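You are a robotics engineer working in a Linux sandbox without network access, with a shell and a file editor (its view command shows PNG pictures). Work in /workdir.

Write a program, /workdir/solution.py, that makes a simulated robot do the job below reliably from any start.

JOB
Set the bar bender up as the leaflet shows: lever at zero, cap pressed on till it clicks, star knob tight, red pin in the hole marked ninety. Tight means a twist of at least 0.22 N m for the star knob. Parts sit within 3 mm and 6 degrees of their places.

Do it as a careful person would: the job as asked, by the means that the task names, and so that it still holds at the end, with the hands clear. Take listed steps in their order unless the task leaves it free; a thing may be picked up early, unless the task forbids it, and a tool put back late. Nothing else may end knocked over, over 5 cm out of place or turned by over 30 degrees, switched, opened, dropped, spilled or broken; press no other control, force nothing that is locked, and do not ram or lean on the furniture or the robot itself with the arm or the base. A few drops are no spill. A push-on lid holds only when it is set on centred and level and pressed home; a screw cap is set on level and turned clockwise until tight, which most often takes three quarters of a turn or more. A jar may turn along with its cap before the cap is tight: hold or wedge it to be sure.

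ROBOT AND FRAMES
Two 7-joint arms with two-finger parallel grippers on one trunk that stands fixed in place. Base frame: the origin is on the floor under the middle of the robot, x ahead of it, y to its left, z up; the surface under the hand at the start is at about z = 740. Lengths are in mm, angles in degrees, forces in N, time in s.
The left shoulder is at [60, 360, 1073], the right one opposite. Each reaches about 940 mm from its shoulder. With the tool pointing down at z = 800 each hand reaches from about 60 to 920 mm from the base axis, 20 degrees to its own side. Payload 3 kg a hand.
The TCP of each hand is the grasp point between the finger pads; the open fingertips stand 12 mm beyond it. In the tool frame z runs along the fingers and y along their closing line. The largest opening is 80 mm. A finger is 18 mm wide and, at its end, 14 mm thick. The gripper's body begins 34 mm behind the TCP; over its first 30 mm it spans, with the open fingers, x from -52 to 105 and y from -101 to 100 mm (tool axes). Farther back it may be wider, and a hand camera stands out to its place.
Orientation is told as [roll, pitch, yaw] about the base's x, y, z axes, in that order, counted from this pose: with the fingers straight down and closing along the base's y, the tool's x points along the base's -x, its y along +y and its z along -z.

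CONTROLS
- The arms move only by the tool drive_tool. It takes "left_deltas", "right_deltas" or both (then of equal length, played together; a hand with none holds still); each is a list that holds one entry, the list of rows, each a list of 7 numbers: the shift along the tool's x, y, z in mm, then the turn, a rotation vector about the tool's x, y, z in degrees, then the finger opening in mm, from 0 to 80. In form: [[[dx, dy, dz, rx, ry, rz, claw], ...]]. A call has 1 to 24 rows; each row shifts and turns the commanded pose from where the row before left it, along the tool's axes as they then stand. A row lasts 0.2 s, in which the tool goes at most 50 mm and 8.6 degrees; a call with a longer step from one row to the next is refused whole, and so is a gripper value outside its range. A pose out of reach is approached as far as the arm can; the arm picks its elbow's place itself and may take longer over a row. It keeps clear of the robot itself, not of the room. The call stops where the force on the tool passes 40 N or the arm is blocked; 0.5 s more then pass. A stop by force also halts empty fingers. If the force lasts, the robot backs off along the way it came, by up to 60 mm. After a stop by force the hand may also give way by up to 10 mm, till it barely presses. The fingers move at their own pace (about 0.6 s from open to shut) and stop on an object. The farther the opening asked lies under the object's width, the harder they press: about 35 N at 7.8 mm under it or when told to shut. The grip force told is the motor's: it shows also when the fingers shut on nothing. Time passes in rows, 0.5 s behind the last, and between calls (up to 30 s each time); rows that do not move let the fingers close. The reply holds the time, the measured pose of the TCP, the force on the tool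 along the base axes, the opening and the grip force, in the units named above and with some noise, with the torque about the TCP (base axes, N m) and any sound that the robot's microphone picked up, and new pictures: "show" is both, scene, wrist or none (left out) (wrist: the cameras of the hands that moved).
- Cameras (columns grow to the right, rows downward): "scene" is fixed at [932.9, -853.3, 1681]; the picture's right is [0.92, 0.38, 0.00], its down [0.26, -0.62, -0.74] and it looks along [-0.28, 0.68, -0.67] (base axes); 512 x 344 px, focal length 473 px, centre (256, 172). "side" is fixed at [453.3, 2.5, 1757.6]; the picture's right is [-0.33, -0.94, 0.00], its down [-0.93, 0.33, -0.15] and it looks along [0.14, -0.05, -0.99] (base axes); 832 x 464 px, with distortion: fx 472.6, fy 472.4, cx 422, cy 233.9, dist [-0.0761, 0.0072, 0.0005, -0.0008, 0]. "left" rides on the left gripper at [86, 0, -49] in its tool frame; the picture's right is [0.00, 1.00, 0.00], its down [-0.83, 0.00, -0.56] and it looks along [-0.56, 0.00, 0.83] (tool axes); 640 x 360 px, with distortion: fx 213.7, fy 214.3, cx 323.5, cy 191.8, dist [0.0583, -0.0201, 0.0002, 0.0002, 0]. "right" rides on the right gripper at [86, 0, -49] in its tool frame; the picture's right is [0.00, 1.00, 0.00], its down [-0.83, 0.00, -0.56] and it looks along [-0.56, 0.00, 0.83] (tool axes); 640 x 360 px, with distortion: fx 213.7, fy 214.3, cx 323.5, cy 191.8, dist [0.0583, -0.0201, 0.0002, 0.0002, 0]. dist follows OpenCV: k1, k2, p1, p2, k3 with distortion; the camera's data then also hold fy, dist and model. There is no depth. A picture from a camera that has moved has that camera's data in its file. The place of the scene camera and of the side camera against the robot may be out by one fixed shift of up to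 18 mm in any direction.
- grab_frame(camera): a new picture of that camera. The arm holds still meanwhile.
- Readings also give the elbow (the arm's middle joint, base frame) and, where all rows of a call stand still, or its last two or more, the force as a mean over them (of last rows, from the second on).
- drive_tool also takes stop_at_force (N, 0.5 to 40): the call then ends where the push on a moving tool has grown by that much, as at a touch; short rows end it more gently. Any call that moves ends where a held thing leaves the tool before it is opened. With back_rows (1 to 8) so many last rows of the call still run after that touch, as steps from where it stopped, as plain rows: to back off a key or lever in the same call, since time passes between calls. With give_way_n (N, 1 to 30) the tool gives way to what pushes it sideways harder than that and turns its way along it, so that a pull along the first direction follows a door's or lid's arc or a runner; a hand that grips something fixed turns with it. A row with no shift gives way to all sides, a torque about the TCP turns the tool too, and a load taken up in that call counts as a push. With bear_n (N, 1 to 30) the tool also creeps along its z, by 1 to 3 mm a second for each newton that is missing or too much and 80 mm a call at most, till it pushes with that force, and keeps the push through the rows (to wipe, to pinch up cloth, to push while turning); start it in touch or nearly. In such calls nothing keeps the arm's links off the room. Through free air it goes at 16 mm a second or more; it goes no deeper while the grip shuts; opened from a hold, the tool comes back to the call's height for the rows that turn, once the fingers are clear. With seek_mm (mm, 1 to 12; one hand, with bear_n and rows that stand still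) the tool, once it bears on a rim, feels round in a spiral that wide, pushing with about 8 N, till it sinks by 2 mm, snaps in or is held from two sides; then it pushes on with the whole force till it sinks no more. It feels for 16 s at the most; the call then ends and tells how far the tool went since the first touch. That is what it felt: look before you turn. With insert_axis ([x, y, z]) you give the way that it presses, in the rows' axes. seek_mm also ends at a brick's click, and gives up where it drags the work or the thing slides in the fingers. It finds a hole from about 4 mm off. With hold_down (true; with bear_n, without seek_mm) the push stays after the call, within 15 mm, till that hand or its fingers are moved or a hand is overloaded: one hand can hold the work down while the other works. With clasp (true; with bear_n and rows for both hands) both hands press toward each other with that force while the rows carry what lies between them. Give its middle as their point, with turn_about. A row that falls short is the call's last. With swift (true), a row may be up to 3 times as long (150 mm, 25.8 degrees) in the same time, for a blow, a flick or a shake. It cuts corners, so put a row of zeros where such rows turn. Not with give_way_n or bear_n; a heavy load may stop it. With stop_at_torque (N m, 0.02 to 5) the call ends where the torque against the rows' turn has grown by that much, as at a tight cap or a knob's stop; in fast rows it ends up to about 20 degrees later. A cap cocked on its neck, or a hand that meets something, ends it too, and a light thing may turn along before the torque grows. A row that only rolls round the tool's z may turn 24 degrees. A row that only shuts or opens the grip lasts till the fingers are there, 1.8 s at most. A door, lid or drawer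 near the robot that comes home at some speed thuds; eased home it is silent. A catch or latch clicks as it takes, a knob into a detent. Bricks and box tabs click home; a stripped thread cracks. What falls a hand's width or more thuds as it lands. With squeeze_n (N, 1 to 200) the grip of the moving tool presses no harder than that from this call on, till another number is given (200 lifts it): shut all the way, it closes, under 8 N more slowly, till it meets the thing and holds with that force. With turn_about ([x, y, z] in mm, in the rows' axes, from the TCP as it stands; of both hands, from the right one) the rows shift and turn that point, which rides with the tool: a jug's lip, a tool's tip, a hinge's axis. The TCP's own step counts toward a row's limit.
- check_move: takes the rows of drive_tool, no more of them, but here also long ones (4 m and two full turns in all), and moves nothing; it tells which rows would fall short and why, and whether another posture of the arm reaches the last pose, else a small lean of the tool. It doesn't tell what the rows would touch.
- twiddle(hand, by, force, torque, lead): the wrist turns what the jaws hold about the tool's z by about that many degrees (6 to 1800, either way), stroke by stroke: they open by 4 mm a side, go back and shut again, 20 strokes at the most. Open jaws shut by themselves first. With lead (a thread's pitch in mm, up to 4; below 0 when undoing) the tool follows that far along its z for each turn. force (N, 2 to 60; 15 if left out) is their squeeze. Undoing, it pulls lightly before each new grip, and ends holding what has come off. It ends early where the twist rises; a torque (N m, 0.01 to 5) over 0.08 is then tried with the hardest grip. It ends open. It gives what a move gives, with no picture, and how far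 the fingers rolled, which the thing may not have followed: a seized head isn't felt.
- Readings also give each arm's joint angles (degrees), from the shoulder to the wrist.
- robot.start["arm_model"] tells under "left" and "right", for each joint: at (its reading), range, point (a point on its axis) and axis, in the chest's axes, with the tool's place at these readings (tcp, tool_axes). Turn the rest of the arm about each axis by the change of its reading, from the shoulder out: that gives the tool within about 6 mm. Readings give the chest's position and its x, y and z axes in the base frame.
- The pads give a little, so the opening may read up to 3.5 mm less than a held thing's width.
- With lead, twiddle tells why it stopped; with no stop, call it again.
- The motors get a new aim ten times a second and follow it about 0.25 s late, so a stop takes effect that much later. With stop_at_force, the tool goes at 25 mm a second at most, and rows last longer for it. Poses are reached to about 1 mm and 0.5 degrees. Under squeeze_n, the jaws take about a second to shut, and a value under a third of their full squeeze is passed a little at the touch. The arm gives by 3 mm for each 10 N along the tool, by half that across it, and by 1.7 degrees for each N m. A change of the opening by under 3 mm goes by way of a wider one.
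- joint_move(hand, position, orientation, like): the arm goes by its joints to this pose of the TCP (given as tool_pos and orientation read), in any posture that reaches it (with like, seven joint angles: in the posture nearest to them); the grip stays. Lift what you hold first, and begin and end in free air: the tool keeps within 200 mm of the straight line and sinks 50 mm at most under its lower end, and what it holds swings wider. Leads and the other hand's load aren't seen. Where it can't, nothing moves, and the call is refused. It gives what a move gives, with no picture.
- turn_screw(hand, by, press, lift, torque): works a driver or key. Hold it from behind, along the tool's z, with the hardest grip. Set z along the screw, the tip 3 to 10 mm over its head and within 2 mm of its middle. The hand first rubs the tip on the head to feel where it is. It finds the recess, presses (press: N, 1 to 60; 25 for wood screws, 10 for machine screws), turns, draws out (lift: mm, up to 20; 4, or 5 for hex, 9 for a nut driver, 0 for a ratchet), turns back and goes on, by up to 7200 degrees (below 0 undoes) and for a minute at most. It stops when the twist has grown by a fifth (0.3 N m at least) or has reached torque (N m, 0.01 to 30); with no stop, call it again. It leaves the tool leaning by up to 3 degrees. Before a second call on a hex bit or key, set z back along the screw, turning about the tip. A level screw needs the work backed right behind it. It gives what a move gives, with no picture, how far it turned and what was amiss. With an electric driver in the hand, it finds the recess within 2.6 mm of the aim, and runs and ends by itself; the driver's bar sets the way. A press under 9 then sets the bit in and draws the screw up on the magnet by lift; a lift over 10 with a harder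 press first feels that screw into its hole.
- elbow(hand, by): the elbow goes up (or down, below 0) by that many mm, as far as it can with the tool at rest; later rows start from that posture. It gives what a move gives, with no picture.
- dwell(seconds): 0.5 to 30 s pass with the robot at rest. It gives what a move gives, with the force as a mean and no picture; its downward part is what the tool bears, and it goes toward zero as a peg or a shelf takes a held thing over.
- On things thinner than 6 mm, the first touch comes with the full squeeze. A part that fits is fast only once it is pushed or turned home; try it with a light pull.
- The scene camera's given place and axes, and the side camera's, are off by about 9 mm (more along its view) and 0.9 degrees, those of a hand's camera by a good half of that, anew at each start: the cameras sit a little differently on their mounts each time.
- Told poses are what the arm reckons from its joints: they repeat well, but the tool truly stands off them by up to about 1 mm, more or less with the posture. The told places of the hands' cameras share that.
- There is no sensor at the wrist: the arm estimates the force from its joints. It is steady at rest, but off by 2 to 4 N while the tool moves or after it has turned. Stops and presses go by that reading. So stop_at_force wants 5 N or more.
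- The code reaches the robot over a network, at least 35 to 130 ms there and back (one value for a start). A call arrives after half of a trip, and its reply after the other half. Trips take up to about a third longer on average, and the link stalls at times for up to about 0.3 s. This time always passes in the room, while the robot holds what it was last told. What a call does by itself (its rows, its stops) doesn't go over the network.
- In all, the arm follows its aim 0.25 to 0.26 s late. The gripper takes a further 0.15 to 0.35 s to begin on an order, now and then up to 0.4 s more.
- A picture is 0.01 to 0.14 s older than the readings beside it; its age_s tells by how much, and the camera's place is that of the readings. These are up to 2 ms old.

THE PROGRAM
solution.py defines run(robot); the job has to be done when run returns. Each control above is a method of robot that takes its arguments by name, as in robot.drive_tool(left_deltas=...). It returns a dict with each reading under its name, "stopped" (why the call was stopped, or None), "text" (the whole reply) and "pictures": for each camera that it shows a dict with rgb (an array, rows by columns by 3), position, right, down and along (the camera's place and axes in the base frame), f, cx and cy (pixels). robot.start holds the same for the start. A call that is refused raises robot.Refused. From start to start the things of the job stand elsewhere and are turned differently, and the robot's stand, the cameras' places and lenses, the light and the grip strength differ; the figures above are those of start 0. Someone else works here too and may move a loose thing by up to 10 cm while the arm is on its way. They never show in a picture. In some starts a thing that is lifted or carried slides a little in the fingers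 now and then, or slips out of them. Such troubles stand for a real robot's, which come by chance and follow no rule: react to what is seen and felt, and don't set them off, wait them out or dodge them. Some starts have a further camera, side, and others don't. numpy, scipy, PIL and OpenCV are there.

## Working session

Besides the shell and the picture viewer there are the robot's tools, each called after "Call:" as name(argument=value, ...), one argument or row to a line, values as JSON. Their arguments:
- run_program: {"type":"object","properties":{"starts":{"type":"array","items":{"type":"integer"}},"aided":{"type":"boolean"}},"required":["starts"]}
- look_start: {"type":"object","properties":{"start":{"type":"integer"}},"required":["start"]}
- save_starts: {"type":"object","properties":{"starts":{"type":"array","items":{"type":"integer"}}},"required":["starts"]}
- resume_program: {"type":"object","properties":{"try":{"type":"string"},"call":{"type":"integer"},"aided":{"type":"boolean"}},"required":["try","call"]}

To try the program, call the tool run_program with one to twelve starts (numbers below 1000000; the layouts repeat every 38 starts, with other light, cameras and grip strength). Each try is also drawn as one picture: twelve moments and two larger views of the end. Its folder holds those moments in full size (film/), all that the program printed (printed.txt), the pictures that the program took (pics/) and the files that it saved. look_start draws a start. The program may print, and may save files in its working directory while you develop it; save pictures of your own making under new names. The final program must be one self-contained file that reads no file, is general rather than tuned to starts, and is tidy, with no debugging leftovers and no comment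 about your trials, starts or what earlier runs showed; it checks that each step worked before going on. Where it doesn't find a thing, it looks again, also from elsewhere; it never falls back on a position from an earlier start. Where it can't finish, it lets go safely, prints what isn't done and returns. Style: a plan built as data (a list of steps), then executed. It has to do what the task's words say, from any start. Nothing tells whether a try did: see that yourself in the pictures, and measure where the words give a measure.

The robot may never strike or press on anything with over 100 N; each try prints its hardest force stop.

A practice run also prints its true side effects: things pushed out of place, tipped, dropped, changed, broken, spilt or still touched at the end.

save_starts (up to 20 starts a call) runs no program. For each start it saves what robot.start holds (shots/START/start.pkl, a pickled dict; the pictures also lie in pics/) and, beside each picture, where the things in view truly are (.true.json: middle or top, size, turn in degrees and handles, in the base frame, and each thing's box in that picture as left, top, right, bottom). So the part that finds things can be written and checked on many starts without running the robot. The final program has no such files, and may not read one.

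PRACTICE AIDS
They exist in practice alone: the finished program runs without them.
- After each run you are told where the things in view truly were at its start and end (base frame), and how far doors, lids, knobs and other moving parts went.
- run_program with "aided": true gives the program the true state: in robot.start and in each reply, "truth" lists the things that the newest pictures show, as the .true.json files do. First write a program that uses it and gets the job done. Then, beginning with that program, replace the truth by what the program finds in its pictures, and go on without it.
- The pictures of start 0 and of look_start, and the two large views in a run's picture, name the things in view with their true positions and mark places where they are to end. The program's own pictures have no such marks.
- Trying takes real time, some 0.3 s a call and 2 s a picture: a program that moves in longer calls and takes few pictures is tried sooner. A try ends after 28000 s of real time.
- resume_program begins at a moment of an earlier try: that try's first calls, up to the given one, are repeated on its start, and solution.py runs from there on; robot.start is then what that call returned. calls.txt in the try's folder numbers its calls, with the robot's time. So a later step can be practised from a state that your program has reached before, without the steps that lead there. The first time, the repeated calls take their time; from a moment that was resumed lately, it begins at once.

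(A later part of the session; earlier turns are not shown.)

```bash
cd /workdir && cat src/60_job.py
```

```text
# ---------------------------------------------------------------- the work

CALIBRATION_SIDES = ((30, 0, 235), (-20, 25, 240), (-70, 0, 200), (-100, 25, 235), (-150, 0, 220), (-20, -8, 200))
PECKS = ((0, 0), (1.3, 0), (-1.3, 0), (0, 1.3), (0, -1.3))
AT_ZERO = 1.1  # degrees, which put the middle of the lever 2 mm off
THREAD_PITCH = 1.25
TIGHT = 0.22
TORQUE_NOISE = 0.1
ATTEMPTS = 10


class Job:
    """The robot at the bench, with the skills that the plan is made of."""

    def __init__(self, robot):
        self.link = Link(robot)
        self.arms = [Arm(self.link, side) for side in ("left", "right")]
        self.bench = Bench()
        self.views = {arm: [arm.view_of(robot.start)] for arm in self.arms}

    # ------------------------------------------------------------ getting about

    def travel(self, arm, goal):
        arm.move(*route(arm, self.bench.relief(), goal), pace=28 if arm.hold else 45)

    def park(self, arm):
        place = tool_pose((arm.shoulder[0] + 330, arm.shoulder[1] + 170 * arm.outward, self.bench.floor + 330))
        if arm.is_twisted():
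            arm.rise(max(0, (place - arm.aim)[2, 3]))
            arm.drive(arm.track(arm.aim, place, 28))
        elif norm(step_between(arm.aim, place)) > 20:
            self.travel(arm, place)
        else:
            return
        arm.go_by_joints(place[:3, 3])

    def make_way_for(self, arm):
        for other in self.arms:
            if other is not arm or other.is_twisted():
                self.park(other)

    def withdraw(self):
        if self.bench.plate is not None:
            self.make_way_for(None)

    def nearest_arm(self, point):
        return min(self.arms, key=lambda arm: norm(arm.shoulder - point) + 0.2 * norm(arm.aim[:3, 3] - point))

    def look(self, arm):
        view = arm.look()
        held = [(arm.hold.thing.shape, arm.pose @ arm.hold.pose)] if arm.hold else []
        view.set_scene(self.bench.placed() + held)
        return view

    def look_at(self, arm, point, yaw, lean, distance):
        """A view of the point from about this side and distance, as near as the hand can safely come."""
        sight = tool_pose(point, yaw * arm.outward, lean) @ CAMERA_MOUNT
        wanted = pose_of(sight[:3, :3], point) @ shift(z=-distance) @ inv(CAMERA_MOUNT)
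        homeward = unit((arm.shoulder - point) * (1, 1, 0))
        relief = self.bench.relief()
        for back in sorted(range(-200, 400, 10), key=lambda back: max(back, -2 * back)):
            pose = shift(*back * homeward + 0.3 * abs(back) * Z) @ wanted
            roomy = relief.room(hand_points(arm, pose, WIDE_OPEN) - 25 * Z) == MARGINS[-1]
            if roomy and arm.posture(pose).spare > 25 and not arm.shuns(pose):
                self.make_way_for(arm)
                arm.claw = WIDE_OPEN
                self.travel(arm, pose)
                return self.look(arm)
        raise Setback("there is no place to look from")

    # ------------------------------------------------------------ getting to know the bench

    def find_fixtures(self):
        for ahead in (-70, 140, -70, 0):
            views = sum(self.views.values(), [])
            plate = best_of(find_fixture(BASE, view, TABLE_Z + PLATE_THICKNESS) for view in views)
            leaflet = best_of(find_fixture(SHEET, view, TABLE_Z) for view in views)
            trace("fixtures", *plate, *leaflet)
            if plate[0] > SURE and leaflet[0] > FAINT:
                self.bench.plate, self.bench.leaflet = level(plate[1]), level(leaflet[1])
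                return
            for arm in self.arms:
                arm.move(shift(x=ahead) @ arm.aim)
                self.views[arm] = [arm.look()]
        raise Setback("they are not in sight")

    def calibrate(self, arm):
        """Finds how the camera sits on the hand, from views of the plate; returns the plate's pose for this arm."""
        rough, matches = self.bench.plate, []
        views = [self.look_at(arm, apply(rough, (10, -10, 0)), *side) for side in CALIBRATION_SIDES]
        for view in views:
            rating, seen = fit_nearby(PLATE, rough, view)
            if rating > 0.55:
                matches.append(match_edges(PLATE, fit(PLATE, seen, [view], (5, 5, 5, 2, 2, 2), (2, 2)), view, 2))
        if len(matches) < len(views) - 1:
            raise Setback(f"the {arm.side} camera does not make out the plate")

        def misses(values):
            for view in views:
                view.mount = nudged(CAMERA_MOUNT, values[6:])
            return np.concatenate([match.misses(nudged(rough, values[:6])) for match in matches])

        values, weights = np.zeros(12), np.concatenate([match.weights for match in matches])
        for scale in (20, 3, 1, 1):
            values = robust_solve(misses, weights, values, (20, 20, 20, 0, 0, 5, 6, 6, 6, 1, 1, 1), scale)
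        trace("mount", len(matches), values[6:], nudged(rough, values[:6]), np.median(abs(misses(values))))
        if np.median(np.abs(misses(values))) > 1:
            raise Setback(f"the {arm.side} camera's views of the plate disagree")
        arm.mount = nudged(CAMERA_MOUNT, values[6:])
        self.views[arm][1:] = views
        return nudged(rough, values[:6])

    def calibrate_cameras(self):
        """Calibrates each camera, looks over its half of the table, and makes both arms agree on the plate."""
        bench, plates = self.bench, []
        for arm in self.arms:
            bench.plate = self.calibrate(arm)
            plates.append(bench.plate)
            for x, y, yaw in ((780, 310, -30), (560, 260, 0)):
                point = np.array([x, bench.plate[1, 3] + y * arm.outward, bench.floor])
                self.views[arm].append(self.look_at(arm, point, yaw, 0, 290))
        if norm((plates[0] - plates[1])[:3, 3]) > 3.5:
            raise Setback("the two cameras disagree about the plate")
        bench.plate = nudged(plates[0], step_between(*plates) / 2)
        for arm, plate in zip(self.arms, plates):
            arm.offset = bench.plate[:3, 3] - plate[:3, 3]
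            arm.aim = shift(*arm.offset) @ arm.aim
            for view in self.views[arm]:
                view.tool, view.mount = shift(*arm.offset) @ view.tool, arm.mount

    def survey(self):
        bench, views = self.bench, sum(self.views.values(), [])
        bench.leaflet = fit(LEAFLET, shift(z=bench.floor - bench.leaflet[2, 3]) @ bench.leaflet, views,
                            (15, 15, 1, 0, 0, 3), (8, 5, 3))
        trace("leaflet", bench.leaflet)
        for thing in THINGS:
            bench.note(thing, *bench.find(thing, views))
        for thing in THINGS:
            self.locate(thing)
        self.views.clear()

    def search(self, thing, point):
        """Looks at a place from two sides; returns the best rating and pose of the thing there or round it."""
        arm, bench = self.nearest_arm(point), self.bench
        views = [self.look_at(arm, point, yaw, 0, 230) for yaw in (-70, 10)]
        found = [bench.find(thing, views, point, fallen=True)]
        if thing in bench.last_seen and thing.grips:
            found.append(bench.find_on_seat(thing, views))
        return best_of(found)

    def locate(self, thing):
        """Searches for a thing whose place isn't known, first where it was last seen. Tells if it is known then."""
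        bench, found = self.bench, []
        if thing in bench.poses:
            return True
        first = bench.last_seen.get(thing, bench.plate[:3, 3])
        others = (np.array([x, y, bench.floor]) for x in (500, 780) for y in (-420, -140, 140, 420))
        for point in [first, *sorted(others, key=lambda other: norm(other - first))]:
            rating, pose = self.search(thing, point)
            if rating > SURE and norm((thing.shape.middle(pose) - point)[:2]) > 50:
                rating, pose = self.search(thing, thing.shape.middle(pose))
            found.append((rating, pose))
            if rating > CERTAIN:
                break
        return bench.note(thing, *best_of(found))

    # ------------------------------------------------------------ taking a part

    def feasible(self, propose):
        """The first transfer that `propose` comes up with and that the robot finds within its reach, or None."""
        for transfer in itertools.islice(iter(propose, None), 12):
            arm = transfer.take.arm
            trace("plan", arm.side, transfer.cost, transfer.take.pose, transfer.take.opening, transfer.leave.pose)
            self.make_way_for(arm)
            if arm.can_visit(*(shift(z=z) @ end.pose for end in (transfer.take, transfer.leave) for z in (80, 0))):
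                return transfer
        return None

    def give_up(self, take, thing, reason):
        """Ends a try at a part, so that the next one looks for it afresh and takes it another way."""
        take.arm.shunned.append(take.pose)
        self.bench.forget(thing)
        raise Setback(reason)

    def close_in(self, thing, take):
        """Brings the open fingers round a part, checking on it and its neighbours on the way down."""
        arm, bench = take.arm, self.bench
        planned, views = bench.poses[thing], []
        over = thing.shape.heights(planned)[1] + 8 - apply(take.pose, finger_points(WIDE_OPEN))[:, 2].min()
        arm.claw = WIDE_OPEN
        self.travel(arm, shift(z=max(over + 35, bench.floor + 100 - take.pose[2, 3])) @ take.pose)
        for height in (over, 0):
            views.append(self.look(arm))
            if not bench.follow(thing, views):
                self.give_up(take, thing, f"the {thing.name} is not seen where it was")
            for other in bench.loose() if height else ():
                if other is not thing and norm((bench.poses[other] - planned)[:2, 3]) < 130:
                    bench.follow(other, views)
            grasp = stance(arm, bench.relief(thing), bench.poses[thing] @ inv(planned) @ take.pose, take.width,
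                           TAKING_GAPS)
            if not grasp or norm(step_between(take.pose, grasp.pose)) > 8:
                raise Setback(f"the {thing.name} or a thing beside it lies differently now")
            if arm.claw != grasp.opening:
                arm.set_claw(grasp.opening)
            if height:
                arm.move(shift(z=height) @ grasp.pose, pace=15)
            elif not arm.creep(grasp.pose, 12):
                self.give_up(grasp, thing, f"the fingers met something on the way down to the {thing.name}")

    def pick(self, thing, take):
        arm, bench = take.arm, self.bench
        spot = apply(inv(bench.poses[thing]), take.pinch.place)
        self.close_in(thing, take)
        pose = bench.poses[thing]
        bench.forget(thing)
        arm.set_claw(0)
        trace("grip", arm.opening, take.width, arm.reading("gripper_force"), apply(inv(arm.pose) @ pose, spot))
        least = take.width / 2 if take.pinch.cost else take.width - 4.5  # a makeshift pinch may turn the part
        if not least < arm.opening < take.width + 2.5:
            self.give_up(take, thing, f"the fingers did not close on the {thing.name}")
        held = inv(arm.pose) @ pose
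        arm.hold = Hold(thing, shift(y=-apply(held, spot)[1]) @ held, arm.opening)

    def measure_hold(self, arm, goal):
        """Looks how the part sits in the fingers now, for it may have slid, and whether it can still go to the goal."""
        hold, views = arm.hold, [self.look(arm)]
        rating, pose = best_of(refit(hold.thing.shape, shift(z=-sunk) @ arm.pose @ hold.pose, views,
                                     (HELD, SLID, SWIVELLED), arm.pose) for sunk in (0, 4, 8))
        trace("hold", rating, step_between(hold.pose, inv(arm.pose) @ pose), arm.opening, ("truth", hold.thing, pose),
              "plate", step_between(self.bench.plate, fit(PLATE, self.bench.plate, views, (3, 3, 0, 0, 0, 1)))[[0, 1, 5]])
        if rating < FAINT or not arm.still_holds():
            raise Setback(f"the {hold.thing.name} is not in the fingers as it was")
        swivel = norm(step_between(arm.pose @ hold.pose, pose)[3:])
        hold.pose = inv(arm.pose) @ pose
        if swivel > 4 and not stance(arm, self.bench.relief(), goal @ inv(hold.pose), hold.width, LEAVING_GAPS):
            raise Setback(f"the {hold.thing.name} has turned too far in the fingers")

    # ------------------------------------------------------------ setting it down

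    def insert(self, arm, goal):
        """Lowers the held part into its place, feeling for the fit where it doesn't go straight in."""
        thing = arm.hold.thing

        def over(height, x=0.0, y=0.0):
            return shift(x, y, height) @ goal @ inv(arm.hold.pose)

        def left_to_go():
            if not arm.still_holds():
                raise Setback(f"the {thing.name} slipped from the fingers")
            return (arm.pose - over(thing.proud))[2, 3]

        self.travel(arm, over(thing.entry + 24))
        for aside in PECKS:
            self.measure_hold(arm, goal)
            for height in (14, 8, 2):
                arm.move(over(thing.entry + height, *aside), pace=3)
            trace("line", step_between(over(thing.entry + 2, *aside), arm.pose))
            arm.creep(over(thing.proud - 2, *aside), 8)
            trace("down", step_between(over(thing.proud), arm.pose), arm.reading("ft_force"))
            if 1.5 < left_to_go() < thing.entry - thing.proud - 3:
                arm.creep(shift(z=-left_to_go() - 2) @ arm.pose, 14)
                trace("again", step_between(over(thing.proud), arm.pose), arm.reading("ft_force"))
            if left_to_go() > 2.5 and thing.seek:
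                arm.pause(3, bear_n=10, seek_mm=thing.seek, insert_axis=(-arm.aim[2, :3]).tolist())
                trace("seek", step_between(over(thing.proud), arm.pose))
            if left_to_go() < 2.5:
                return
            arm.rise(thing.entry - thing.proud + 24 - left_to_go())
        raise Setback(f"the {thing.name} does not go into its place")

    def release(self, arm, opening):
        thing, pose = arm.hold.thing, arm.pose @ arm.hold.pose
        arm.set_claw(opening)
        self.bench.poses[thing], arm.hold = pose, None
        arm.rise(50)

    def set_down(self, arm, transfer):
        """Stands the held part on the open table, and looks how it has come to rest."""
        thing, tool = arm.hold.thing, transfer.goal @ inv(arm.hold.pose)
        self.travel(arm, shift(z=20) @ tool)
        arm.creep(tool, 8)
        self.release(arm, transfer.leave.opening)
        self.bench.forget(thing)
        self.locate(thing)

    def drag_out(self, thing):
        """Draws a part that the fingers can't get round towards the open, and looks where it has got to."""
        drag = self.feasible(lambda: best_drag(self.arms, self.bench, thing))
        for arm in self.arms:
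            arm.shunned.clear()
        self.bench.forget(thing)
        if not drag:
            raise Setback(f"the fingers can't get at the {thing.name}")
        arm = drag.take.arm
        self.straddle(replace(drag.take, pose=shift(z=3) @ drag.take.pose, opening=0))
        arm.shunned.append(drag.take.pose)
        arm.pause(6, bear_n=6, insert_axis=(-arm.aim[2, :3]).tolist())
        pressed = shift(z=-1.5) @ arm.aim
        trace("drag", step_between(drag.take.pose, arm.pose), arm.reading("ft_force"))
        arm.drive([pressed, *arm.track(pressed, drag.leave.pose @ inv(drag.take.pose) @ pressed, 3)], stop_at_force=18)
        trace("dragged", step_between(drag.leave.pose, arm.pose), arm.reading("ft_force"))
        arm.rise(50)
        self.locate(thing)

    def put_aside(self, thing):
        transfer = self.feasible(lambda: best_detour(self.arms, self.bench, thing))
        if not transfer:
            self.drag_out(thing)
            return
        arm = transfer.take.arm
        self.pick(thing, transfer.take)
        self.travel(arm, shift(z=60) @ transfer.leave.pose)
        self.measure_hold(arm, transfer.goal)
        self.set_down(arm, transfer)

    def check_seated(self, arm, *things):
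        """Looks, from further sides if need be, whether these parts are in their places."""
        bench, views = self.bench, [self.look(arm)]
        for thing in things:
            sides = [(10, 0), (-80, 0), (-30, -20)]
            while not (bench.note(thing, *bench.find_on_seat(thing, views)) and bench.is_seated(thing)):
                if not sides:
                    raise Setback(f"the {thing.name} is not seen in its place")
                views.append(self.look_at(arm, apply(bench.seat(thing), thing.pinch), *sides.pop(0), 190))

    def recover(self):
        """Empties the hands after a setback: a part that is still held is stood on the table."""
        for arm in self.arms:
            if arm.hold and not arm.still_holds():
                below = arm.hold.thing.shape.middle(arm.pose @ arm.hold.pose)
                self.bench.last_seen[arm.hold.thing], arm.hold = np.r_[below[:2], self.bench.floor], None
            if arm.hold:
                self.make_way_for(arm)
                here = Stance(arm, arm.pose, arm.hold.width, arm.opening, 0)
                transfer = cheapest(set_downs(self.bench, self.bench.relief(), here, arm.hold))
                if not transfer:
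                    arm.shunned.clear()
                    raise Setback(f"there is no room to put the {arm.hold.thing.name} down")
                self.set_down(arm, transfer)
            elif arm.claw < arm.opening - 3:
                arm.set_claw(arm.opening + 8)

    # ------------------------------------------------------------ the steps of the leaflet

    def clear_the_way(self, thing):
        for other in THINGS:
            if other in self.bench.last_seen:
                self.locate(other)
        for other in self.bench.in_the_way(thing):
            self.put_aside(other)
        if self.bench.in_the_way(thing):
            raise Setback("a part is still in the way")

    def install(self, thing):
        """Puts a part in its place; one that can't go there in one move is first stood on the open table."""
        bench = self.bench
        for _ in range(ATTEMPTS):
            if not self.locate(thing):
                raise Setback(f"the {thing.name} is nowhere to be seen")
            if bench.is_seated(thing):
                return
            if thing in bench.last_seen and thing is not BENDING_LEVER:
                self.zero_lever()  # a part that has fallen or jammed may have pushed it round
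            transfer = self.feasible(
                lambda: best_transfer(self.arms, bench.relief(thing), thing, bench.poses[thing], bench.seat(thing)))
            if not transfer:
                self.put_aside(thing)
                continue
            arm = transfer.take.arm
            self.pick(thing, transfer.take)
            self.link.sounds = ""
            self.insert(arm, transfer.goal)
            self.release(arm, transfer.leave.opening)
            try:
                self.check_seated(arm, thing)
            except Setback:
                bench.forget(thing)
                raise
        raise Setback(f"the {thing.name} keeps ending up where it can't be used")

    def zero_lever(self, tolerance=AT_ZERO):
        """Checks that the lever points at zero, and swings it there by its handle if not."""
        bench, seat = self.bench, self.bench.seat(BENDING_LEVER)
        middle = apply(seat, (110, 0, 10))
        for allowed in np.linspace(tolerance, AT_ZERO, 4):
            arm = self.nearest_arm(middle)
            self.look_at(arm, middle, 0, 0, 200)
            self.check_seated(arm, BENDING_LEVER)
            pose = bench.poses[BENDING_LEVER]
            angle = yaw_of(inv(seat) @ pose)
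            if abs(angle) < allowed:
                print(f"The lever stands {abs(angle):.1f} degrees from zero.")
                return
            transfer = self.feasible(
                lambda: best_transfer(self.arms, bench.relief(BENDING_LEVER), LEVER_HANDLE, pose, seat))
            if not transfer:
                raise Setback("the fingers can't get at the lever's handle")
            arm, take = transfer.take.arm, transfer.take
            self.straddle(take)
            arm.set_claw(0)
            swings = np.linspace(0, -angle, int(abs(angle)) + 3)
            arc = [seat @ turn(z=swing) @ inv(seat) @ take.pose for swing in swings]
            if not arm.drive(arc, stop_at_force=15)["stopped"]:
                arm.creep(shift(*(arm.aim - arm.pose)[:2, 3]) @ arm.aim, 15)  # makes up for the arm's give
            trace("swung", step_between(arc[-1], arm.pose), arm.reading("ft_force"))
            arm.set_claw(transfer.leave.opening)
        raise Setback("the lever does not stay at zero")

    def straddle(self, take):
        """Brings the open fingers down round a part that sits on the bender."""
        arm = take.arm
        self.make_way_for(arm)
        arm.claw = take.opening
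        self.travel(arm, shift(z=40) @ take.pose)
        arm.move(shift(z=25) @ take.pose, pace=5)
        if not arm.creep(take.pose, 12):
            arm.shunned.append(take.pose)
            raise Setback("the fingers met something on the way down")

    def press_cap(self):
        """Presses on the cap with the shut fingertips, harder each time, till it has been heard to click."""
        bench = self.bench
        seat, relief = bench.seat(RETAINING_CAP), bench.relief(RETAINING_CAP)
        over = (*seat[:2, 3], CAP.heights(seat)[1] + RETAINING_CAP.proud + FINGERTIP + 2)
        press = cheapest(stance(arm, relief, tool_pose(over, yaw), 0, LEAVING_GAPS)
                         for arm in self.arms for yaw in ROUND)
        if not press:
            raise Setback("the fingers can't get at the cap")
        arm = press.arm
        self.straddle(replace(press, opening=0))
        for depth in (12, 15, 18):
            arm.drive(arm.track(arm.aim, shift(z=-depth) @ press.pose, 1, ease=False), stop_at_force=32)
            trace("press", step_between(press.pose, arm.pose), arm.reading("ft_force"))
            clicked = self.link.sounds.rfind("snap") > self.link.sounds.rfind("pop")
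            if clicked:
                break
        arm.rise(50)
        arm.set_claw(WIDE_OPEN)
        self.check_seated(arm, RETAINING_CAP)
        if not clicked:
            raise Setback("the cap has not clicked")
        print("The cap has clicked.")

    def measure_twist(self, arm):
        """The least twist that the knob is shown to stand, by the wrist's torque with the fingers shut and open."""
        def torque_after_a_nudge():
            arm.drive([arm.aim @ turn(z=1), arm.aim @ turn(z=2)])
            return arm.reading("torque")[2]

        opening, twists = arm.claw, [0.0]
        idle = np.mean([torque_after_a_nudge() for _ in range(7)][1:])
        arm.set_claw(0, squeeze=30)
        while len(twists) < 18 and max(twists) < 1.25 * TIGHT:
            twists.append(torque_after_a_nudge() - idle - TORQUE_NOISE)
        arm.set_claw(opening)
        trace("twist", idle, np.array(twists))
        return max(twists)

    def tighten_knob(self):
        bench = self.bench
        seat, relief = bench.seat(STAR_KNOB), bench.relief(STAR_KNOB)
        height = np.clip((bench.poses[STAR_KNOB] - seat)[2, 3], 0, STAR_KNOB.proud)
        take = cheapest(take for arm in self.arms for take in takes(arm, relief, STAR_KNOB, seat, 0))
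        if not take:
            raise Setback("the fingers can't get at the knob")
        arm = take.arm
        self.straddle(replace(take, pose=shift(z=height) @ take.pose))
        for _ in range(4):
            reply = self.link.call("twiddle", hand=arm.side, by=900, force=20, torque=1.6 * TIGHT, lead=THREAD_PITCH)
            arm.aim, arm.claw = arm.pose, take.opening
            arm.unwind()
            height = max(0, height - abs(reply["fingers rolled"]) / 360 * THREAD_PITCH)
            arm.move(tool_pose(take.pose[:3, 3] + height * Z, yaw_of(arm.aim @ FINGERS_DOWN)), pace=1)
            trace("unwound", arm.pose, arm.reading("joint angles"))
            if reply["stopped"]:
                break
        twist = self.measure_twist(arm)
        arm.rise(50)
        self.check_seated(arm, STAR_KNOB)
        if (bench.poses[STAR_KNOB] - seat)[2, 3] > 2.5:
            raise Setback("the knob has not run down its thread")
        if twist < TIGHT:
            raise Setback(f"the knob stands a twist of only {twist:.2f} N m")
        print(f"The knob stands a twist of at least {twist:.2f} N m.")

    def inspect(self):
        point = self.bench.plate[:3, 3]
        arm = self.nearest_arm(point)
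        self.look_at(arm, point, -60, 0, 220)
        self.check_seated(arm, RETAINING_CAP, STAR_KNOB, STOP_BLOCK, ANGLE_PIN)


# ---------------------------------------------------------------- the plan

@dataclass
class Step:
    aim: str
    skill: Callable
    arguments: tuple = ()


PLAN = [
    Step("find the base plate and the leaflet", Job.find_fixtures),
    Step("calibrate the hand cameras", Job.calibrate_cameras),
    Step("find the parts", Job.survey),
    Step("make room for the lever", Job.clear_the_way, (BENDING_LEVER,)),
    Step("put the lever on the post", Job.install, (BENDING_LEVER,)),
    Step("set the lever to zero", Job.zero_lever, (AT_ZERO / 2,)),
    Step("put the counter roller on the lever's stud", Job.install, (COUNTER_ROLLER,)),
    Step("put the cap on the stud", Job.install, (RETAINING_CAP,)),
    Step("press the cap till it clicks", Job.press_cap),
    Step("put the forming roll on the post", Job.install, (FORMING_ROLL,)),
    Step("put the washer on the post", Job.install, (NYLON_WASHER,)),
    Step("put the star knob on the post", Job.install, (STAR_KNOB,)),
    Step("tighten the star knob", Job.tighten_knob),
    Step("put the stop block on its dowels", Job.install, (STOP_BLOCK,)),
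    Step("put the red pin in the hole marked 90", Job.install, (ANGLE_PIN,)),
    Step("see that the lever is still at zero", Job.zero_lever),
    Step("inspect the bender", Job.inspect),
]
LAST_STEP = Step("take the hands away", Job.withdraw)


def perform(job, step):
    """Tries a step till it has worked; tells if it has."""
    for _ in range(ATTEMPTS):
        try:
            job.recover()
            step.skill(job, *step.arguments)
            return True
        except Exception as trouble:  # whatever it is, the hands must still be emptied and taken away
            trace("trouble", "" if isinstance(trouble, Setback) else __import__("traceback").format_exc())
            print(f"Trying to {step.aim}: {trouble}.")
    return False


def run(robot):
    job = Job(robot)
    left_undone = list(itertools.dropwhile(lambda step: perform(job, step), PLAN))
    if not perform(job, LAST_STEP):
        left_undone.append(LAST_STEP)
    for step in left_undone:
        print(f"Not done: {step.aim}.")
    if not left_undone:
        print("The bar bender is set up.")
```

Call:
resume_program(
  try="030_start80",
  call=214,
  aided=true,
)

```text
start 80: the program ran to its end; ended at 838 s after 104 calls; force stops 0; side effects: none; picture: runs/031_start80/film.png
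truly, at the start (base frame, mm): bending lever middle [822.0, -234.0, 762.0], turned -3.0 degrees; counter roller middle [528.0, 260.0, 753.0], turned 91.0 degrees; forming roll middle [464.0, 94.0, 753.0], turned 24.0 degrees; nylon washer middle [604.0, 202.0, 744.0], turned -144.0 degrees; stop block middle [734.0, -160.0, 758.0], turned -53.0 degrees; angle pin middle [865.0, -311.0, 768.0], turned -165.0 degrees; retaining cap middle [667.0, 299.0, 747.0], turned 15.0 degrees; star knob middle [817.0, 216.0, 754.0], turned -162.0 degrees; pin block middle [755.0, -320.0, 755.0], turned -90.0 degrees; leaflet middle [998.0, 96.0, 873.0], turned -84.0 degrees
truly, at the end (base frame, mm): bending lever middle [705.0, -76.0, 778.0], turned -90.0 degrees; counter roller middle [705.0, -16.0, 779.0], turned 70.0 degrees; forming roll middle [464.0, 94.0, 753.0], turned 24.0 degrees; nylon washer middle [604.0, 202.0, 744.0], turned -144.0 degrees; stop block middle [500.0, -30.0, 758.0], turned -60.0 degrees; angle pin middle [865.0, -311.0, 768.0], turned -165.0 degrees; retaining cap middle [705.0, -16.0, 801.0], turned 110.0 degrees; star knob middle [817.0, 216.0, 754.0], turned -162.0 degrees
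The bar bender is set up.
real 273 cpu 54 MB 186 setbacks 2
```

```bash
cd /workdir && cat src/50_bench.py
```

```text
# ---------------------------------------------------------------- the bench and the room on it

GRIPPER = [box((-22, 22), (-103, 103), (-60, -32)), box((-32, 32), (-105, 105), (-125, -60)),
           box((-56, -25), (-20, 20), (-85, -43)), box((25, 80), (-15, 15), (-100, -68)),
           box((72, 92), (-24, 24), (-85, -45)), box((92, 108), (-24, 24), (-85, -53))]
HAND_BODY = np.vstack([solid.surface(5)[0] for solid in GRIPPER])
BALL = unit(np.random.default_rng(0).normal(size=(300, 3)))
MARGINS = (0.5, 1.5, 3, 5, 8, 12, 20)
OPEN_TABLE = (500, 0, TABLE_Z)  # where both hands work with ease


@lru_cache
def finger_points(opening):
    return np.vstack([np.vstack([solid.surface(2.5)[0], solid.corners]) for solid in finger_solids(opening)])


@lru_cache
def skin_points(shape):
    return np.vstack([solid.surface(3)[0] for solid in shape.solids])


def hand_points(arm, pose, opening):
    """Points on the fingers, the gripper and the wrist."""
    return np.vstack([apply(pose, finger_points(round(opening))), apply(pose, HAND_BODY),
                      arm.posture(pose).wrist + 75 * BALL])


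class Relief:
    """How high things stand over each square millimetre of the table, kept in tenths of a millimetre."""
    CORNER = np.array([150, -850])

    def __init__(self, floor, clouds):
        heights = np.full((1150, 1700), round(10 * floor), np.uint16)
        for cloud in sorted(clouds, key=lambda points: points[:, 2].max()):
            outline = cv2.convexHull((cloud[:, :2] - self.CORNER)[:, ::-1].round().astype(np.int32))
            cv2.fillConvexPoly(heights, outline, round(10 * cloud[:, 2].max()))
        self.levels = [cv2.dilate(heights, cv2.getStructuringElement(cv2.MORPH_ELLIPSE, (2 * int(margin) + 1,) * 2))
                       for margin in MARGINS]

    def under(self, points, margin=MARGINS[0]):
        """The greatest height within `margin` of each point."""
        heights = self.levels[MARGINS.index(margin)]
        cells = np.clip((points[..., :2] - self.CORNER).round().astype(int), 0, np.array(heights.shape) - 1)
        return heights[cells[..., 0], cells[..., 1]] / 10

    def room(self, points):
        """How far the points could shift sideways before they met something; 0 if they do so already."""
        for margin in reversed(MARGINS):
            points = points[points[:, 2] < self.under(points, margin)]
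            if not len(points):
                return margin
        return 0


class Bench:
    """What is known about the things on the table."""

    def __init__(self):
        self.plate = self.leaflet = None
        self.poses = {}
        self.last_seen = {}

    @property
    def floor(self):
        return self.plate[2, 3] - PLATE_THICKNESS

    def placed(self):
        return [(PLATE, self.plate), (LEAFLET, self.leaflet), *((t.shape, pose) for t, pose in self.poses.items())]

    def relief(self, *without):
        left_out = [LEAFLET, *(thing.shape for thing in without)]
        clouds = [apply(pose, solid.corners) for shape, pose in self.placed() if shape not in left_out
                  for solid in shape.solids]
        clouds += [apply(self.leaflet, at_height(rectangle(198 - front, 426, (198 + front) / 2), 2 * front + 10))
                   for front in range(-3, 133, 3)]
        return Relief(self.floor, clouds)

    def forget(self, thing):
        if thing in self.poses:
            self.last_seen[thing] = thing.shape.middle(self.poses.pop(thing))

    def seat(self, thing):
        return (self.poses[thing.carrier] if thing.carrier else self.plate) @ thing.seat

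    def is_seated(self, thing):
        """Whether the part is known to be down on its post, dowels or hole."""
        if thing not in self.poses or (thing.carrier and thing.carrier not in self.poses):
            return False
        off = inv(self.seat(thing)) @ self.poses[thing]
        askew = thing is STOP_BLOCK and abs(off[0, 1]) > 0.1
        return norm(off[:2, 3]) < 2.5 and -2.5 < off[2, 3] < thing.proud + 2.5 and tilt_of(off) < 5 and not askew

    def loose(self):
        return [thing for thing in self.poses if not (thing.grips and self.is_seated(thing))]

    def in_the_way(self, thing):
        """The loose parts that this one would cover or hem in once it is in its place."""
        cover = Relief(self.floor, [apply(self.seat(thing), solid.corners) for solid in thing.shape.solids])
        return [other for other in self.loose() if other is not thing and other.grips
                and cover.room(apply(self.poses[other], skin_points(other.shape)) + 3 * Z) < MARGINS[-1]]

    def free_spots(self, relief):
        """Open places on the table that both hands get to, the best first."""
        chart = Chart((380, 720), (-440, 440), cell=10)
        free = (relief.under(chart.points, 8) < self.floor + 1).astype(np.uint8)
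        clearance = np.minimum(cv2.distanceTransform(free, cv2.DIST_L2, 3) * chart.cell, 110)
        points = chart.points[clearance > 35]
        costs = norm((points - OPEN_TABLE)[:, :2], axis=1) - 2 * clearance[clearance > 35]
        return spread_out(points[np.argsort(costs)] + self.floor * Z, 80, 3)

    def gap(self, thing, pose, ignoring=None):
        """How far a thing in this pose would be from the nearest other one; below 0 if it would cut into it."""
        points = apply(pose, skin_points(thing.shape))
        return min(solid.distances(apply(inv(place), points)).min()
                   for shape, place in self.placed() if shape not in (thing.shape, ignoring) for solid in shape.solids)

    def could_rest(self, thing, pose):
        """Whether a thing in this pose would neither cut into something nor hang in the air."""
        height = thing.shape.heights(pose)[0] - self.floor
        return height > -2.5 and self.gap(thing, pose) > -3.5 and min(height, self.gap(thing, pose, LEAFLET)) < 3

    def is_propped(self, thing, pose):
        """Whether a thing in this pose would lean on another one."""
        return self.gap(thing, pose) < 3 and self.could_rest(thing, pose)

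    def settle(self, thing, pose, views):
        """The rating and pose of a loose thing, fitted to the views. It may lean only where something props it."""
        return refit(thing.shape, pose, views, (FLAT, PROPPED), plausible=partial(self.is_propped, thing))

    def find_propped(self, thing, hints, views):
        """The best rating and pose of a thing that leans on another one, near one of a few rough poses."""
        places = spread_out((apply(pose, thing.rests[-1].cue) for pose in hints), 25, 3)
        return best_of((rating - 0.08, pose) for place in places
                       for rating, pose in tumblings(thing, place, views, self.floor) if self.is_propped(thing, pose))

    def note(self, thing, rating, pose):
        """Takes note of a sighting if it is good enough; tells if it is."""
        if rating > SURE:
            self.poses[thing] = pose
        return rating > SURE

    def candidates(self, thing, views, chart, fallen):
        """Yields rated poses of a thing on the chart: upright, or if it may have fallen, any way up and on the plate."""
        holder = [PIN_BLOCK] if thing is ANGLE_PIN else []
        heights = self.relief(thing, *holder).under(chart.points) - self.floor
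        for rest, rise in itertools.product(thing.rests, (0, PLATE_THICKNESS)) if fallen else [(thing.rests[0], 0)]:
            chart.wanted = heights < 2 * rise + 1
            yield from sightings(thing, rest, views, guesses_by_colour(thing, rest, views, chart, self.floor + rise))
            if rise and rest.colour in DULL:
                yield from sightings(thing, rest, views, guesses_by_outline(thing, rest, views, self.plate))

    def find(self, thing, views, near=None, fallen=False):
        """The best rating and pose of a loose thing in the views, near a point or anywhere."""
        for view in views:
            view.set_scene(self.placed())
        chart = Chart() if near is None else Chart(*((value - 220, value + 220) for value in near[:2]), cell=2)
        poses = [pose for _, pose in sorted(self.candidates(thing, views, chart, fallen), key=lambda seen: -seen[0])]
        possible = (pose for pose in poses if self.could_rest(thing, pose) or (thing is ANGLE_PIN and tilt_of(pose) < 5))
        rating, pose = best_of(
            self.settle(thing, pose, best_views(views, apply(pose, thing.rests[0].cue), thing.shape, 3))
            for pose in itertools.islice(possible, 6 if fallen else 1))
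        if fallen and rating < CERTAIN:
            rating, pose = best_of([(rating, pose), self.find_propped(thing, poses, views)])
        if thing is RETAINING_CAP and thing in self.last_seen and rating > SURE:
            pose = cap_the_right_way_round(pose, views)
        trace("find", thing.name, rating, pose, fallen, ("truth", thing, pose))
        return rating, pose

    def follow(self, thing, views):
        """Corrects a thing's pose from fresh views, also if it has been moved. Tells if the last of them shows it."""
        known = self.poses[thing]
        rating, pose = self.settle(thing, known, views)
        trace("follow", thing.name, rating, rate(thing.shape, pose, views[-1:]), step_between(known, pose), ("truth", thing, pose))
        return (rate(thing.shape, pose, views[-1:]) > FAINT and self.note(thing, rating, pose)
                or self.note(thing, *self.find(thing, views[-1:], apply(known, thing.rests[0].cue))))

    def find_on_seat(self, thing, views):
        """The best rating and pose of a part on its seat or part of the way down to it."""
        def promise(start):
            colour = likeness(thing.shape, start, np.zeros((1, 3)), views, thing.rests[0].colour)[0]
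            return rate(thing.shape, start, views) + colour

        def best_fit(starts, leeway, doubt):
            poses = [fit(thing.shape, start, views, leeway) for start in sorted(starts, key=promise)[-3:]]
            return best_of((rate(thing.shape, pose, views) - doubt, pose) for pose in poses)

        seat = self.seat(thing)
        seated = [seat @ shift(z=rise) @ turn(z=yaw) for rise in {0, thing.proud} for yaw in thing.rests[0].yaws]
        down = best_fit(seated, (0.15, 0.15, thing.proud / 3, 0, 0, 10), 0)
        caught = best_fit([down[1] @ shift(z=rise) for rise in np.arange(thing.entry, 0, -4)], PROPPED, 0.2)
        rating, pose = best_of([down, caught])
        trace("on seat", thing.name, down[0], caught[0], step_between(seat, pose), ("truth", thing, pose))
        return rating, pose


# ---------------------------------------------------------------- choosing grasps and ways

LEANS = (0, 10, -10, 20, -20, -30, 34, -42, -51)
TAKING_GAPS, LEAVING_GAPS, SHUT_GAPS = (9, 6, 4, 2.5), (4, 2.5), (1,)
TIP_CLEARANCE = 2.8
DRAG_LENGTH = 32


@dataclass
class Pinch:
    """Where, along which line and how far apart the pads meet a part."""
    place: np.ndarray
    closing: np.ndarray
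    width: float
    cost: float = 0


@dataclass
class Hold:
    """A part in the fingers."""
    thing: Thing
    pose: np.ndarray  # in the tool's frame
    width: float


@dataclass
class Stance:
    """A pose of a hand round a part, the opening that its fingers have room for there, and how awkward it is."""
    arm: Arm
    pose: np.ndarray
    width: float
    opening: float
    cost: float
    pinch: Pinch = None


@dataclass
class Transfer:
    """A way to take a part and to set it down at `goal`."""
    take: Stance
    leave: Stance
    goal: np.ndarray
    cost: float


def cheapest(options):
    return min(filter(None, options), key=lambda option: option.cost, default=None)


def stance(arm, relief, pose, width, gaps):
    """Judges a pose of the hand with the fingers one of `gaps` off a part; None if it can't be taken."""
    slant = tilt_of(pose @ FINGERS_DOWN)
    if slant > 53 or arm.shuns(pose):
        return None
    posture = arm.posture(pose)
    if not (posture.is_possible and arm.posture(shift(z=90) @ pose).is_possible):
        return None
    strain = posture.strain + abs(posture.roll - 45 * arm.outward) / 200 + slant / 8 + 40 * abs(pose[2, 1])
    options = []
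    for gap in gaps:
        opening = min(width + 2 * gap, WIDE_OPEN)
        room = relief.room(hand_points(arm, pose, opening))
        if room:
            options.append(Stance(arm, pose, width, opening, strain + 12 / room + 2 * (gaps[0] / gap - 1)))
        if room == MARGINS[-1]:
            break
    return cheapest(options)


def proper_pinches(thing, pose):
    return [Pinch(apply(pose, thing.pinch), (pose @ turn(z=yaw))[:3, 1], width) for yaw, width in thing.grips]


def makeshift_pinches(thing, pose):
    """Yields level pinches across the middle of a part, which are good enough to fetch it out of a corner."""
    points = apply(pose, skin_points(thing.shape))
    for yaw in FULL_TURN:
        frame = shift(*points.mean(0)) @ turn(z=yaw_of(pose @ ON_ITS_SIDE) + yaw)
        along, across, _ = apply(inv(frame), points).T
        low, high = np.percentile(across[np.abs(along) < 9], (0, 100))
        if high - low < 60:
            yield Pinch(apply(frame, (low + high) / 2 * Y), frame[:3, 1], round(high - low), 16 if yaw % 90 else 6)


def takes(arm, relief, thing, pose, lean, pinches=proper_pinches):
    """Yields the stances in which the hand can pinch a part, with the fingertips clear of its support and its foot."""
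    for pinch in pinches(thing, pose):
        if abs(pinch.closing[2]) > 0.45:
            continue
        ahead = unit(np.cross(pinch.closing, Z))
        frame = pose_of(np.c_[ahead, pinch.closing, np.cross(ahead, pinch.closing)], pinch.place)
        tool = frame @ tool_pose((0, 0, 0), lean=lean) @ shift(z=-3)
        tips = finger_points(pinch.width + 2 * TAKING_GAPS[0])
        if tool[:3, 2] @ pose[:3, 2] < 0.1 and not pinch.cost:
            tool = shift(*pose[:3, 2] * max(0, TIP_CLEARANCE - apply(inv(pose) @ tool, tips)[:, 2].min())) @ tool
        tips = apply(tool, tips)
        support = max(thing.shape.heights(pose)[0], relief.under(tips).min())
        tool = shift(z=np.clip(support + TIP_CLEARANCE - tips[:, 2].min(), 0, 10)) @ tool
        held = apply(inv(tool) @ pose, skin_points(thing.shape))
        if all(solid.distances(held).min() > 0 for solid in GRIPPER + finger_solids(pinch.width + 2 * TAKING_GAPS[-1])):
            take = stance(arm, relief, tool, pinch.width, TAKING_GAPS)
            if take:
                yield replace(take, cost=take.cost + pinch.cost, pinch=pinch)


def best_transfer(arms, relief, thing, pose, goal):
    """The least awkward way to take a part from its pose to the goal, or None."""
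    best = None
    for lean, arm in itertools.product(LEANS, arms):
        if best and best.cost < abs(lean) / 4 + 1.2:
            continue
        leaves = {}
        for take, yaw in itertools.product(takes(arm, relief, thing, pose, lean), thing.alike):
            turned = goal @ turn(z=yaw)
            tool = turned @ inv(pose) @ take.pose
            key = (take.width, (tool[:3] * (100, 100, 100, 1)).round().astype(int).tobytes())
            if key not in leaves:
                leaves[key] = stance(arm, relief, tool, take.width, LEAVING_GAPS)
            if leaves[key]:
                cost = take.cost + leaves[key].cost + norm((tool - take.pose)[:3, 0]) / 3
                best = cheapest([best, Transfer(take, leaves[key], turned, cost)])
    return best


def set_downs(bench, relief, take, hold):
    """Yields the ways to set a part down on the open table; the more it is righted by that, the less they cost."""
    thing = hold.thing
    righting = np.degrees(np.arctan2(-hold.pose[0, 2], -hold.pose[2, 2]))
    leans = {float(np.clip(righting, -1.5 * most, most)) for most in (0, 20, 28, 34, 40)}
    leans.add(righting - math.copysign(88, righting))  # lays it flat
    for (rank, spot), lean, yaw in itertools.product(enumerate(bench.free_spots(relief)), leans, range(0, 360, 30)):
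        tool = tool_pose(spot, yaw, lean)
        lowest = min(thing.shape.heights(tool @ hold.pose)[0],
                     apply(tool, finger_points(WIDE_OPEN))[:, 2].min() - TIP_CLEARANCE)
        tool = shift(z=bench.floor - lowest) @ tool
        goal, leave = tool @ hold.pose, stance(take.arm, relief, tool, hold.width, LEAVING_GAPS)
        points = apply(goal, skin_points(thing.shape))
        if leave and points[:, 0].min() > 350 and relief.room(points + Z) >= 12:
            tilt, heading = tilt_of(goal), angle_between(goal[:3, 2] * (1, 1, 0), X)
            left_to_do = tilt / 3 if tilt < thing.steady else 30 + abs(tilt - 88) / 2 + heading / 15
            yield Transfer(take, leave, goal, take.cost + leave.cost + rank + left_to_do)


def best_detour(arms, bench, thing):
    """The best way to bring a part to where, and closer to how, it can be taken for its seat; or None."""
    relief, pose, kinds = bench.relief(thing), bench.poses[thing], {}
    for lean, arm, pinches in itertools.product(LEANS, arms, (proper_pinches, makeshift_pinches)):
        for take in takes(arm, relief, thing, pose, lean, pinches):
            forward, sideways, _ = pose[:3, 2] @ take.pose[:3, :3]
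            kind = (arm, lean, forward > -0.01) if abs(sideways) < 0.2 else (arm, sideways > 0)
            kinds[kind] = cheapest([kinds.get(kind), take])
    options = [option for take in kinds.values()
               for option in set_downs(bench, relief, take, Hold(thing, inv(take.pose) @ pose, take.width))]
    for option in sorted(options, key=lambda option: option.cost):
        yaw_matters = thing is BENDING_LEVER and tilt_of(option.goal) < thing.steady
        if not yaw_matters or best_transfer(arms, relief, thing, level(option.goal), bench.seat(thing)):
            return option
    return None


def best_drag(arms, bench, thing):
    """The best way to draw a part out of a corner with the shut fingertips pressed on top of it; or None."""
    def hindrance(pull):
        swept = points + np.linspace(0.2, 1, 5)[:, None, None] * pull
        blocked = np.mean(swept[..., 2] + 3 < relief.under(swept))
        return 300 * blocked + 20 / (1 + relief.room(swept[-1] + 3 * Z)) + norm(top + pull - OPEN_TABLE) / 30

    relief, pose, options = bench.relief(thing), bench.poses[thing], []
    points = apply(pose, skin_points(thing.shape))
    bulk = points[norm((points - apply(pose, thing.rests[-1].cue))[:, :2], axis=1) < 20]
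    top = bulk[bulk[:, 2] > bulk[:, 2].max() - 1].mean(0)
    for pull in sorted(at_height(circle(DRAG_LENGTH, corners=24), 0), key=hindrance)[:5]:
        for arm, yaw, lean, ahead in itertools.product(arms, range(0, 360, 30), range(-45, 31, 15), (0, 6)):
            tool = tool_pose(top + ahead * unit(pull), yaw, lean) @ shift(-9 * np.sign(lean), 0, -FINGERTIP)
            start = stance(arm, relief, tool, 0, SHUT_GAPS)
            end = start and stance(arm, relief, shift(*pull) @ tool, 0, SHUT_GAPS)
            if end:
                cost = start.cost + end.cost + hindrance(pull) + ahead / 2
                options.append(Transfer(start, end, shift(*pull) @ pose, cost))
    return cheapest(options)


def route(arm, relief, goal):
    """Waypoints to the goal on which the hand and its load pass clear of everything."""
    start = arm.aim
    load = apply(arm.hold.pose, skin_points(arm.hold.thing.shape)) if arm.hold else np.zeros((0, 3))

    def clear(a, b):
        count = int(norm(step_between(a, b) * (1, 1, 1, 3, 3, 3)) / 15) + 2
        return all(arm.posture(pose).spare > 0 and
                   relief.room(np.vstack([hand_points(arm, pose, arm.opening), apply(pose, load)]) - 9 * Z) >= 8
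                   for pose in arm.between(a, b, np.linspace(0, 1, count)))

    if norm((goal - start)[:2, 3]) < 10 and clear(start, goal):
        return [goal]
    lowest = TABLE_Z + (100 if arm.hold else 120)
    ways = sorted(itertools.product(range(0, 260, 15), (0, 60, 130, 220)), key=lambda way: 3 * way[0] + way[1])
    for rise, back in ways:
        over_start, over_goal = (shift(z=max(0, lowest + rise - pose[2, 3])) @ pose for pose in (start, goal))
        detour = [shift(x=-back) @ pose for pose in arm.between(over_start, over_goal, (0.15, 0.85)) if back]
        high = [over_start, *detour, over_goal]
        if all(clear(a, b) for a, b in zip(high, high[1:])):
            return [*high, goal]
    arm.shunned.append(goal)
    raise Setback(f"no clear way for the {arm.side} hand")
```

```bash
cd /workdir && cat runs/031_start80/printed.txt; cut -c1-220 runs/031_start80/trace.txt | head -70
```

```text
The bar bender is set up.
real 273 cpu 54 MB 186 setbacks 2
0s c214 v-1 == step 7 put the cap on the stud
619s c218 v1 cap 0 0.81 0.25
619s c218 v1 cap 90 0.80 0.25
619s c218 v1 find retaining cap 0.73 <724.2 6.8 780.6 yaw -157.0 lean -1 v> True E[-0.6 -0.3 0.2 tilt 178/180]
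619s c218 v1 on seat retaining cap 0.07 -0.05 [0 0.02 0.01 0 0 0] E[-20.3 -23.1 25.8 tilt 0/180]
629s c221 v3 on seat bending lever 0.81 0.62 [0.17 -0.25 0 0 0 -0.23] E[0.5 -0.2 -0.1 yaw -0.3]
629s c221 v3 !! The lever stands 0.2 degrees from zero.
629s c221 v3 plan right 18.89 <730.6 5.8 792.6 yaw 60.0 lean 0 v> 2 <761.6 -2.5 792.6 yaw 60.0 lean 0 v>
648s c229 v3 drag [1.00 0.57 -0.18 0.26 -0.15 0.20] [-2.10 -1.70 6.40]
652s c230 v3 dragged [0.49 0.16 -6.08 0.17 -0.10 0.20] [-0.20 1.90 -0.40]
662s c235 v5 cap 0 0.68 -0.15
662s c235 v5 cap 90 0.46 0.11
662s c235 v5 find retaining cap 0.72 <741.2 3.3 773.5 yaw 22.3 lean -32 v> True E[0.3 -0.0 0.1 tilt 137/138]
662s c235 v5 on seat retaining cap 0.06 -0.04 [0.01 0 0.98 0 0 0] E[-31.2 -20.2 31.8 tilt 0/138]
673s c238 v7 on seat bending lever 0.85 0.66 [0.23 -0.13 0 0 0 -0.20] E[0.6 -0.1 -0.1 yaw -0.3]
673s c238 v7 !! The lever stands 0.2 degrees from zero.
673s c238 v7 plan right 58.39 <734.7 3.4 779.0 yaw 5.9 lean 10 v> 40 <380.0 0.0 758.5 yaw 120.0 lean -41 v>
682s c244 v8 follow retaining cap 0.83 0.83 [-0.48 0.53 0 -1.72 0.18 1.65] E[-0.3 0.2 0.1 tilt 137/138]
682s c244 v8 !! Trying to put the cap on the stud: the retaining cap or a thing beside it lies differently now.
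686s c247 v10 on seat bending lever 0.84 0.64 [0.08 -0.12 0 0 0 -0.24] E[0.3 -0.1 -0.1 yaw -0.3]
686s c247 v10 !! The lever stands 0.2 degrees from zero.
686s c247 v10 plan left 75.29 <734.7 3.7 776.7 yaw 7.4 lean 0 v> 40 <380.0 0.0 756.8 yaw -120.0 lean -50 v>
704s c255 v11 follow retaining cap 0.71 0.79 [-0.14 -0.08 0.37 -0.31 2.95 0.55] E[-0.7 0.1 0.7 tilt 134/138]
704s c255 v11 !! Trying to put the cap on the stud: the retaining cap or a thing beside it lies differently now.
709s c258 v13 on seat bending lever 0.83 0.64 [-0.32 -0.08 0 0 0 -0.13] E[0.2 -0.0 -0.1 yaw -0.2]
709s c258 v13 !! The lever stands 0.1 degrees from zero.
709s c258 v13 plan left 58.96 <734.2 3.6 777.3 yaw 7.4 lean 0 v> 40 <380.0 0.0 757.1 yaw -120.0 lean -47 v>
718s c264 v14 follow retaining cap 0.80 0.80 [0.09 -0.35 0 0.24 -0.01 -0.25] E[-0.6 -0.3 0.7 tilt 134/138]
722s c267 v15 follow retaining cap 0.69 0.48 [-0.29 0.29 0 -1.16 0.05 1.21] E[-0.9 -0.2 0.7 tilt 134/138]
728s c269 v15 grip 20.90 22 23.9 [0.60 -1.09 9.13]
736s c272 v16 hold 0.81 [-3.87 0.08 2.85 -0.09 -0.09 0.09] 20.90 E[-0.9 -0.6 -3.2 tilt 87/92] plate [-0.17 1.02 0.42]
754s c280 v18 cap 0 0.79 0.14
754s c280 v18 cap 90 0.65 0.10
754s c280 v18 find retaining cap 0.79 <377.2 -2.2 750.2 yaw 59.9 tilt 90> True E[-0.1 0.2 -0.8 tilt 89/90]
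754s c280 v18 on seat retaining cap 0.03 -0.11 [-0.02 0.01 -0.31 0 0 0] E[323.4 -20.0 47.5 tilt 0/90]
768s c285 v20 on seat bending lever 0.85 0.66 [-0.03 -0.15 0 0 0 -0.20] E[0.3 -0.1 -0.1 yaw -0.3]
768s c285 v20 !! The lever stands 0.2 degrees from zero.
768s c285 v20 plan right 16.42 <385.9 12.9 757.2 yaw 59.9 lean -42 v> 40 <708.1 -22.1 808.9 yaw 119.7 lean 48 v>
776s c291 v21 follow retaining cap 0.85 0.85 [-0.04 0.49 0 0 0 0.15] E[-0.2 0.7 -0.8 tilt 89/90]
776s c291 v21 follow stop block 0.73 0.73 [0.48 -0.29 0 0 0 -0.07] E[0.5 -0.7 -0.6 yaw -0.2]
781s c294 v22 follow retaining cap 0.79 0.76 [-0.41 0.07 0 0 0 -0.36] E[-0.6 0.7 -0.8 tilt 89/90]
786s c296 v22 grip 20.70 22 23.9 [2.08 0.36 11.59]
793s c299 v23 hold 0.74 [0.35 0.21 -0.07 -0.12 0.03 0.13] 20.70 E[-0.2 -0.6 -0.1] plate [-0.40 -1.09 -0.04]
798s c302 v23 line [-0.23 0.32 -0.41 0.03 -0.32 0.51]
800s c303 v23 down [0.17 -0.28 0.59 0.12 -0.27 0.01] [-1.90 -0.80 4.30]
804s c306 v24 on seat retaining cap 0.79 0.63 [-0.19 -0.15 1.34 0 0 0] E[-0.6 -0.3 -0.8]
804s c306 v24 == step 8 press the cap till it clicks
827s c313 v24   * drive_tool {'stop_at_force': 32}  {'heard': 'snap'} [-7.6, 5.9, 18.3] [0.05, 0.18, -0.1] 0.00
827s c313 v24 press [0.53 -0.56 -0.74 0.12 -0.19 0.10] [-7.60 5.90 18.30]
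832s c316 v25 on seat retaining cap 0.93 0.74 [0.22 0.17 1.48 0 0 0] E[-0.2 0.1 -0.7]
832s c316 v25 !! The cap has clicked.
832s c316 v25 == step 9 take the hands away
838s c318 v25 !! The bar bender is set up.
838s c318 v25 !! real 273 cpu 54 MB 186
```

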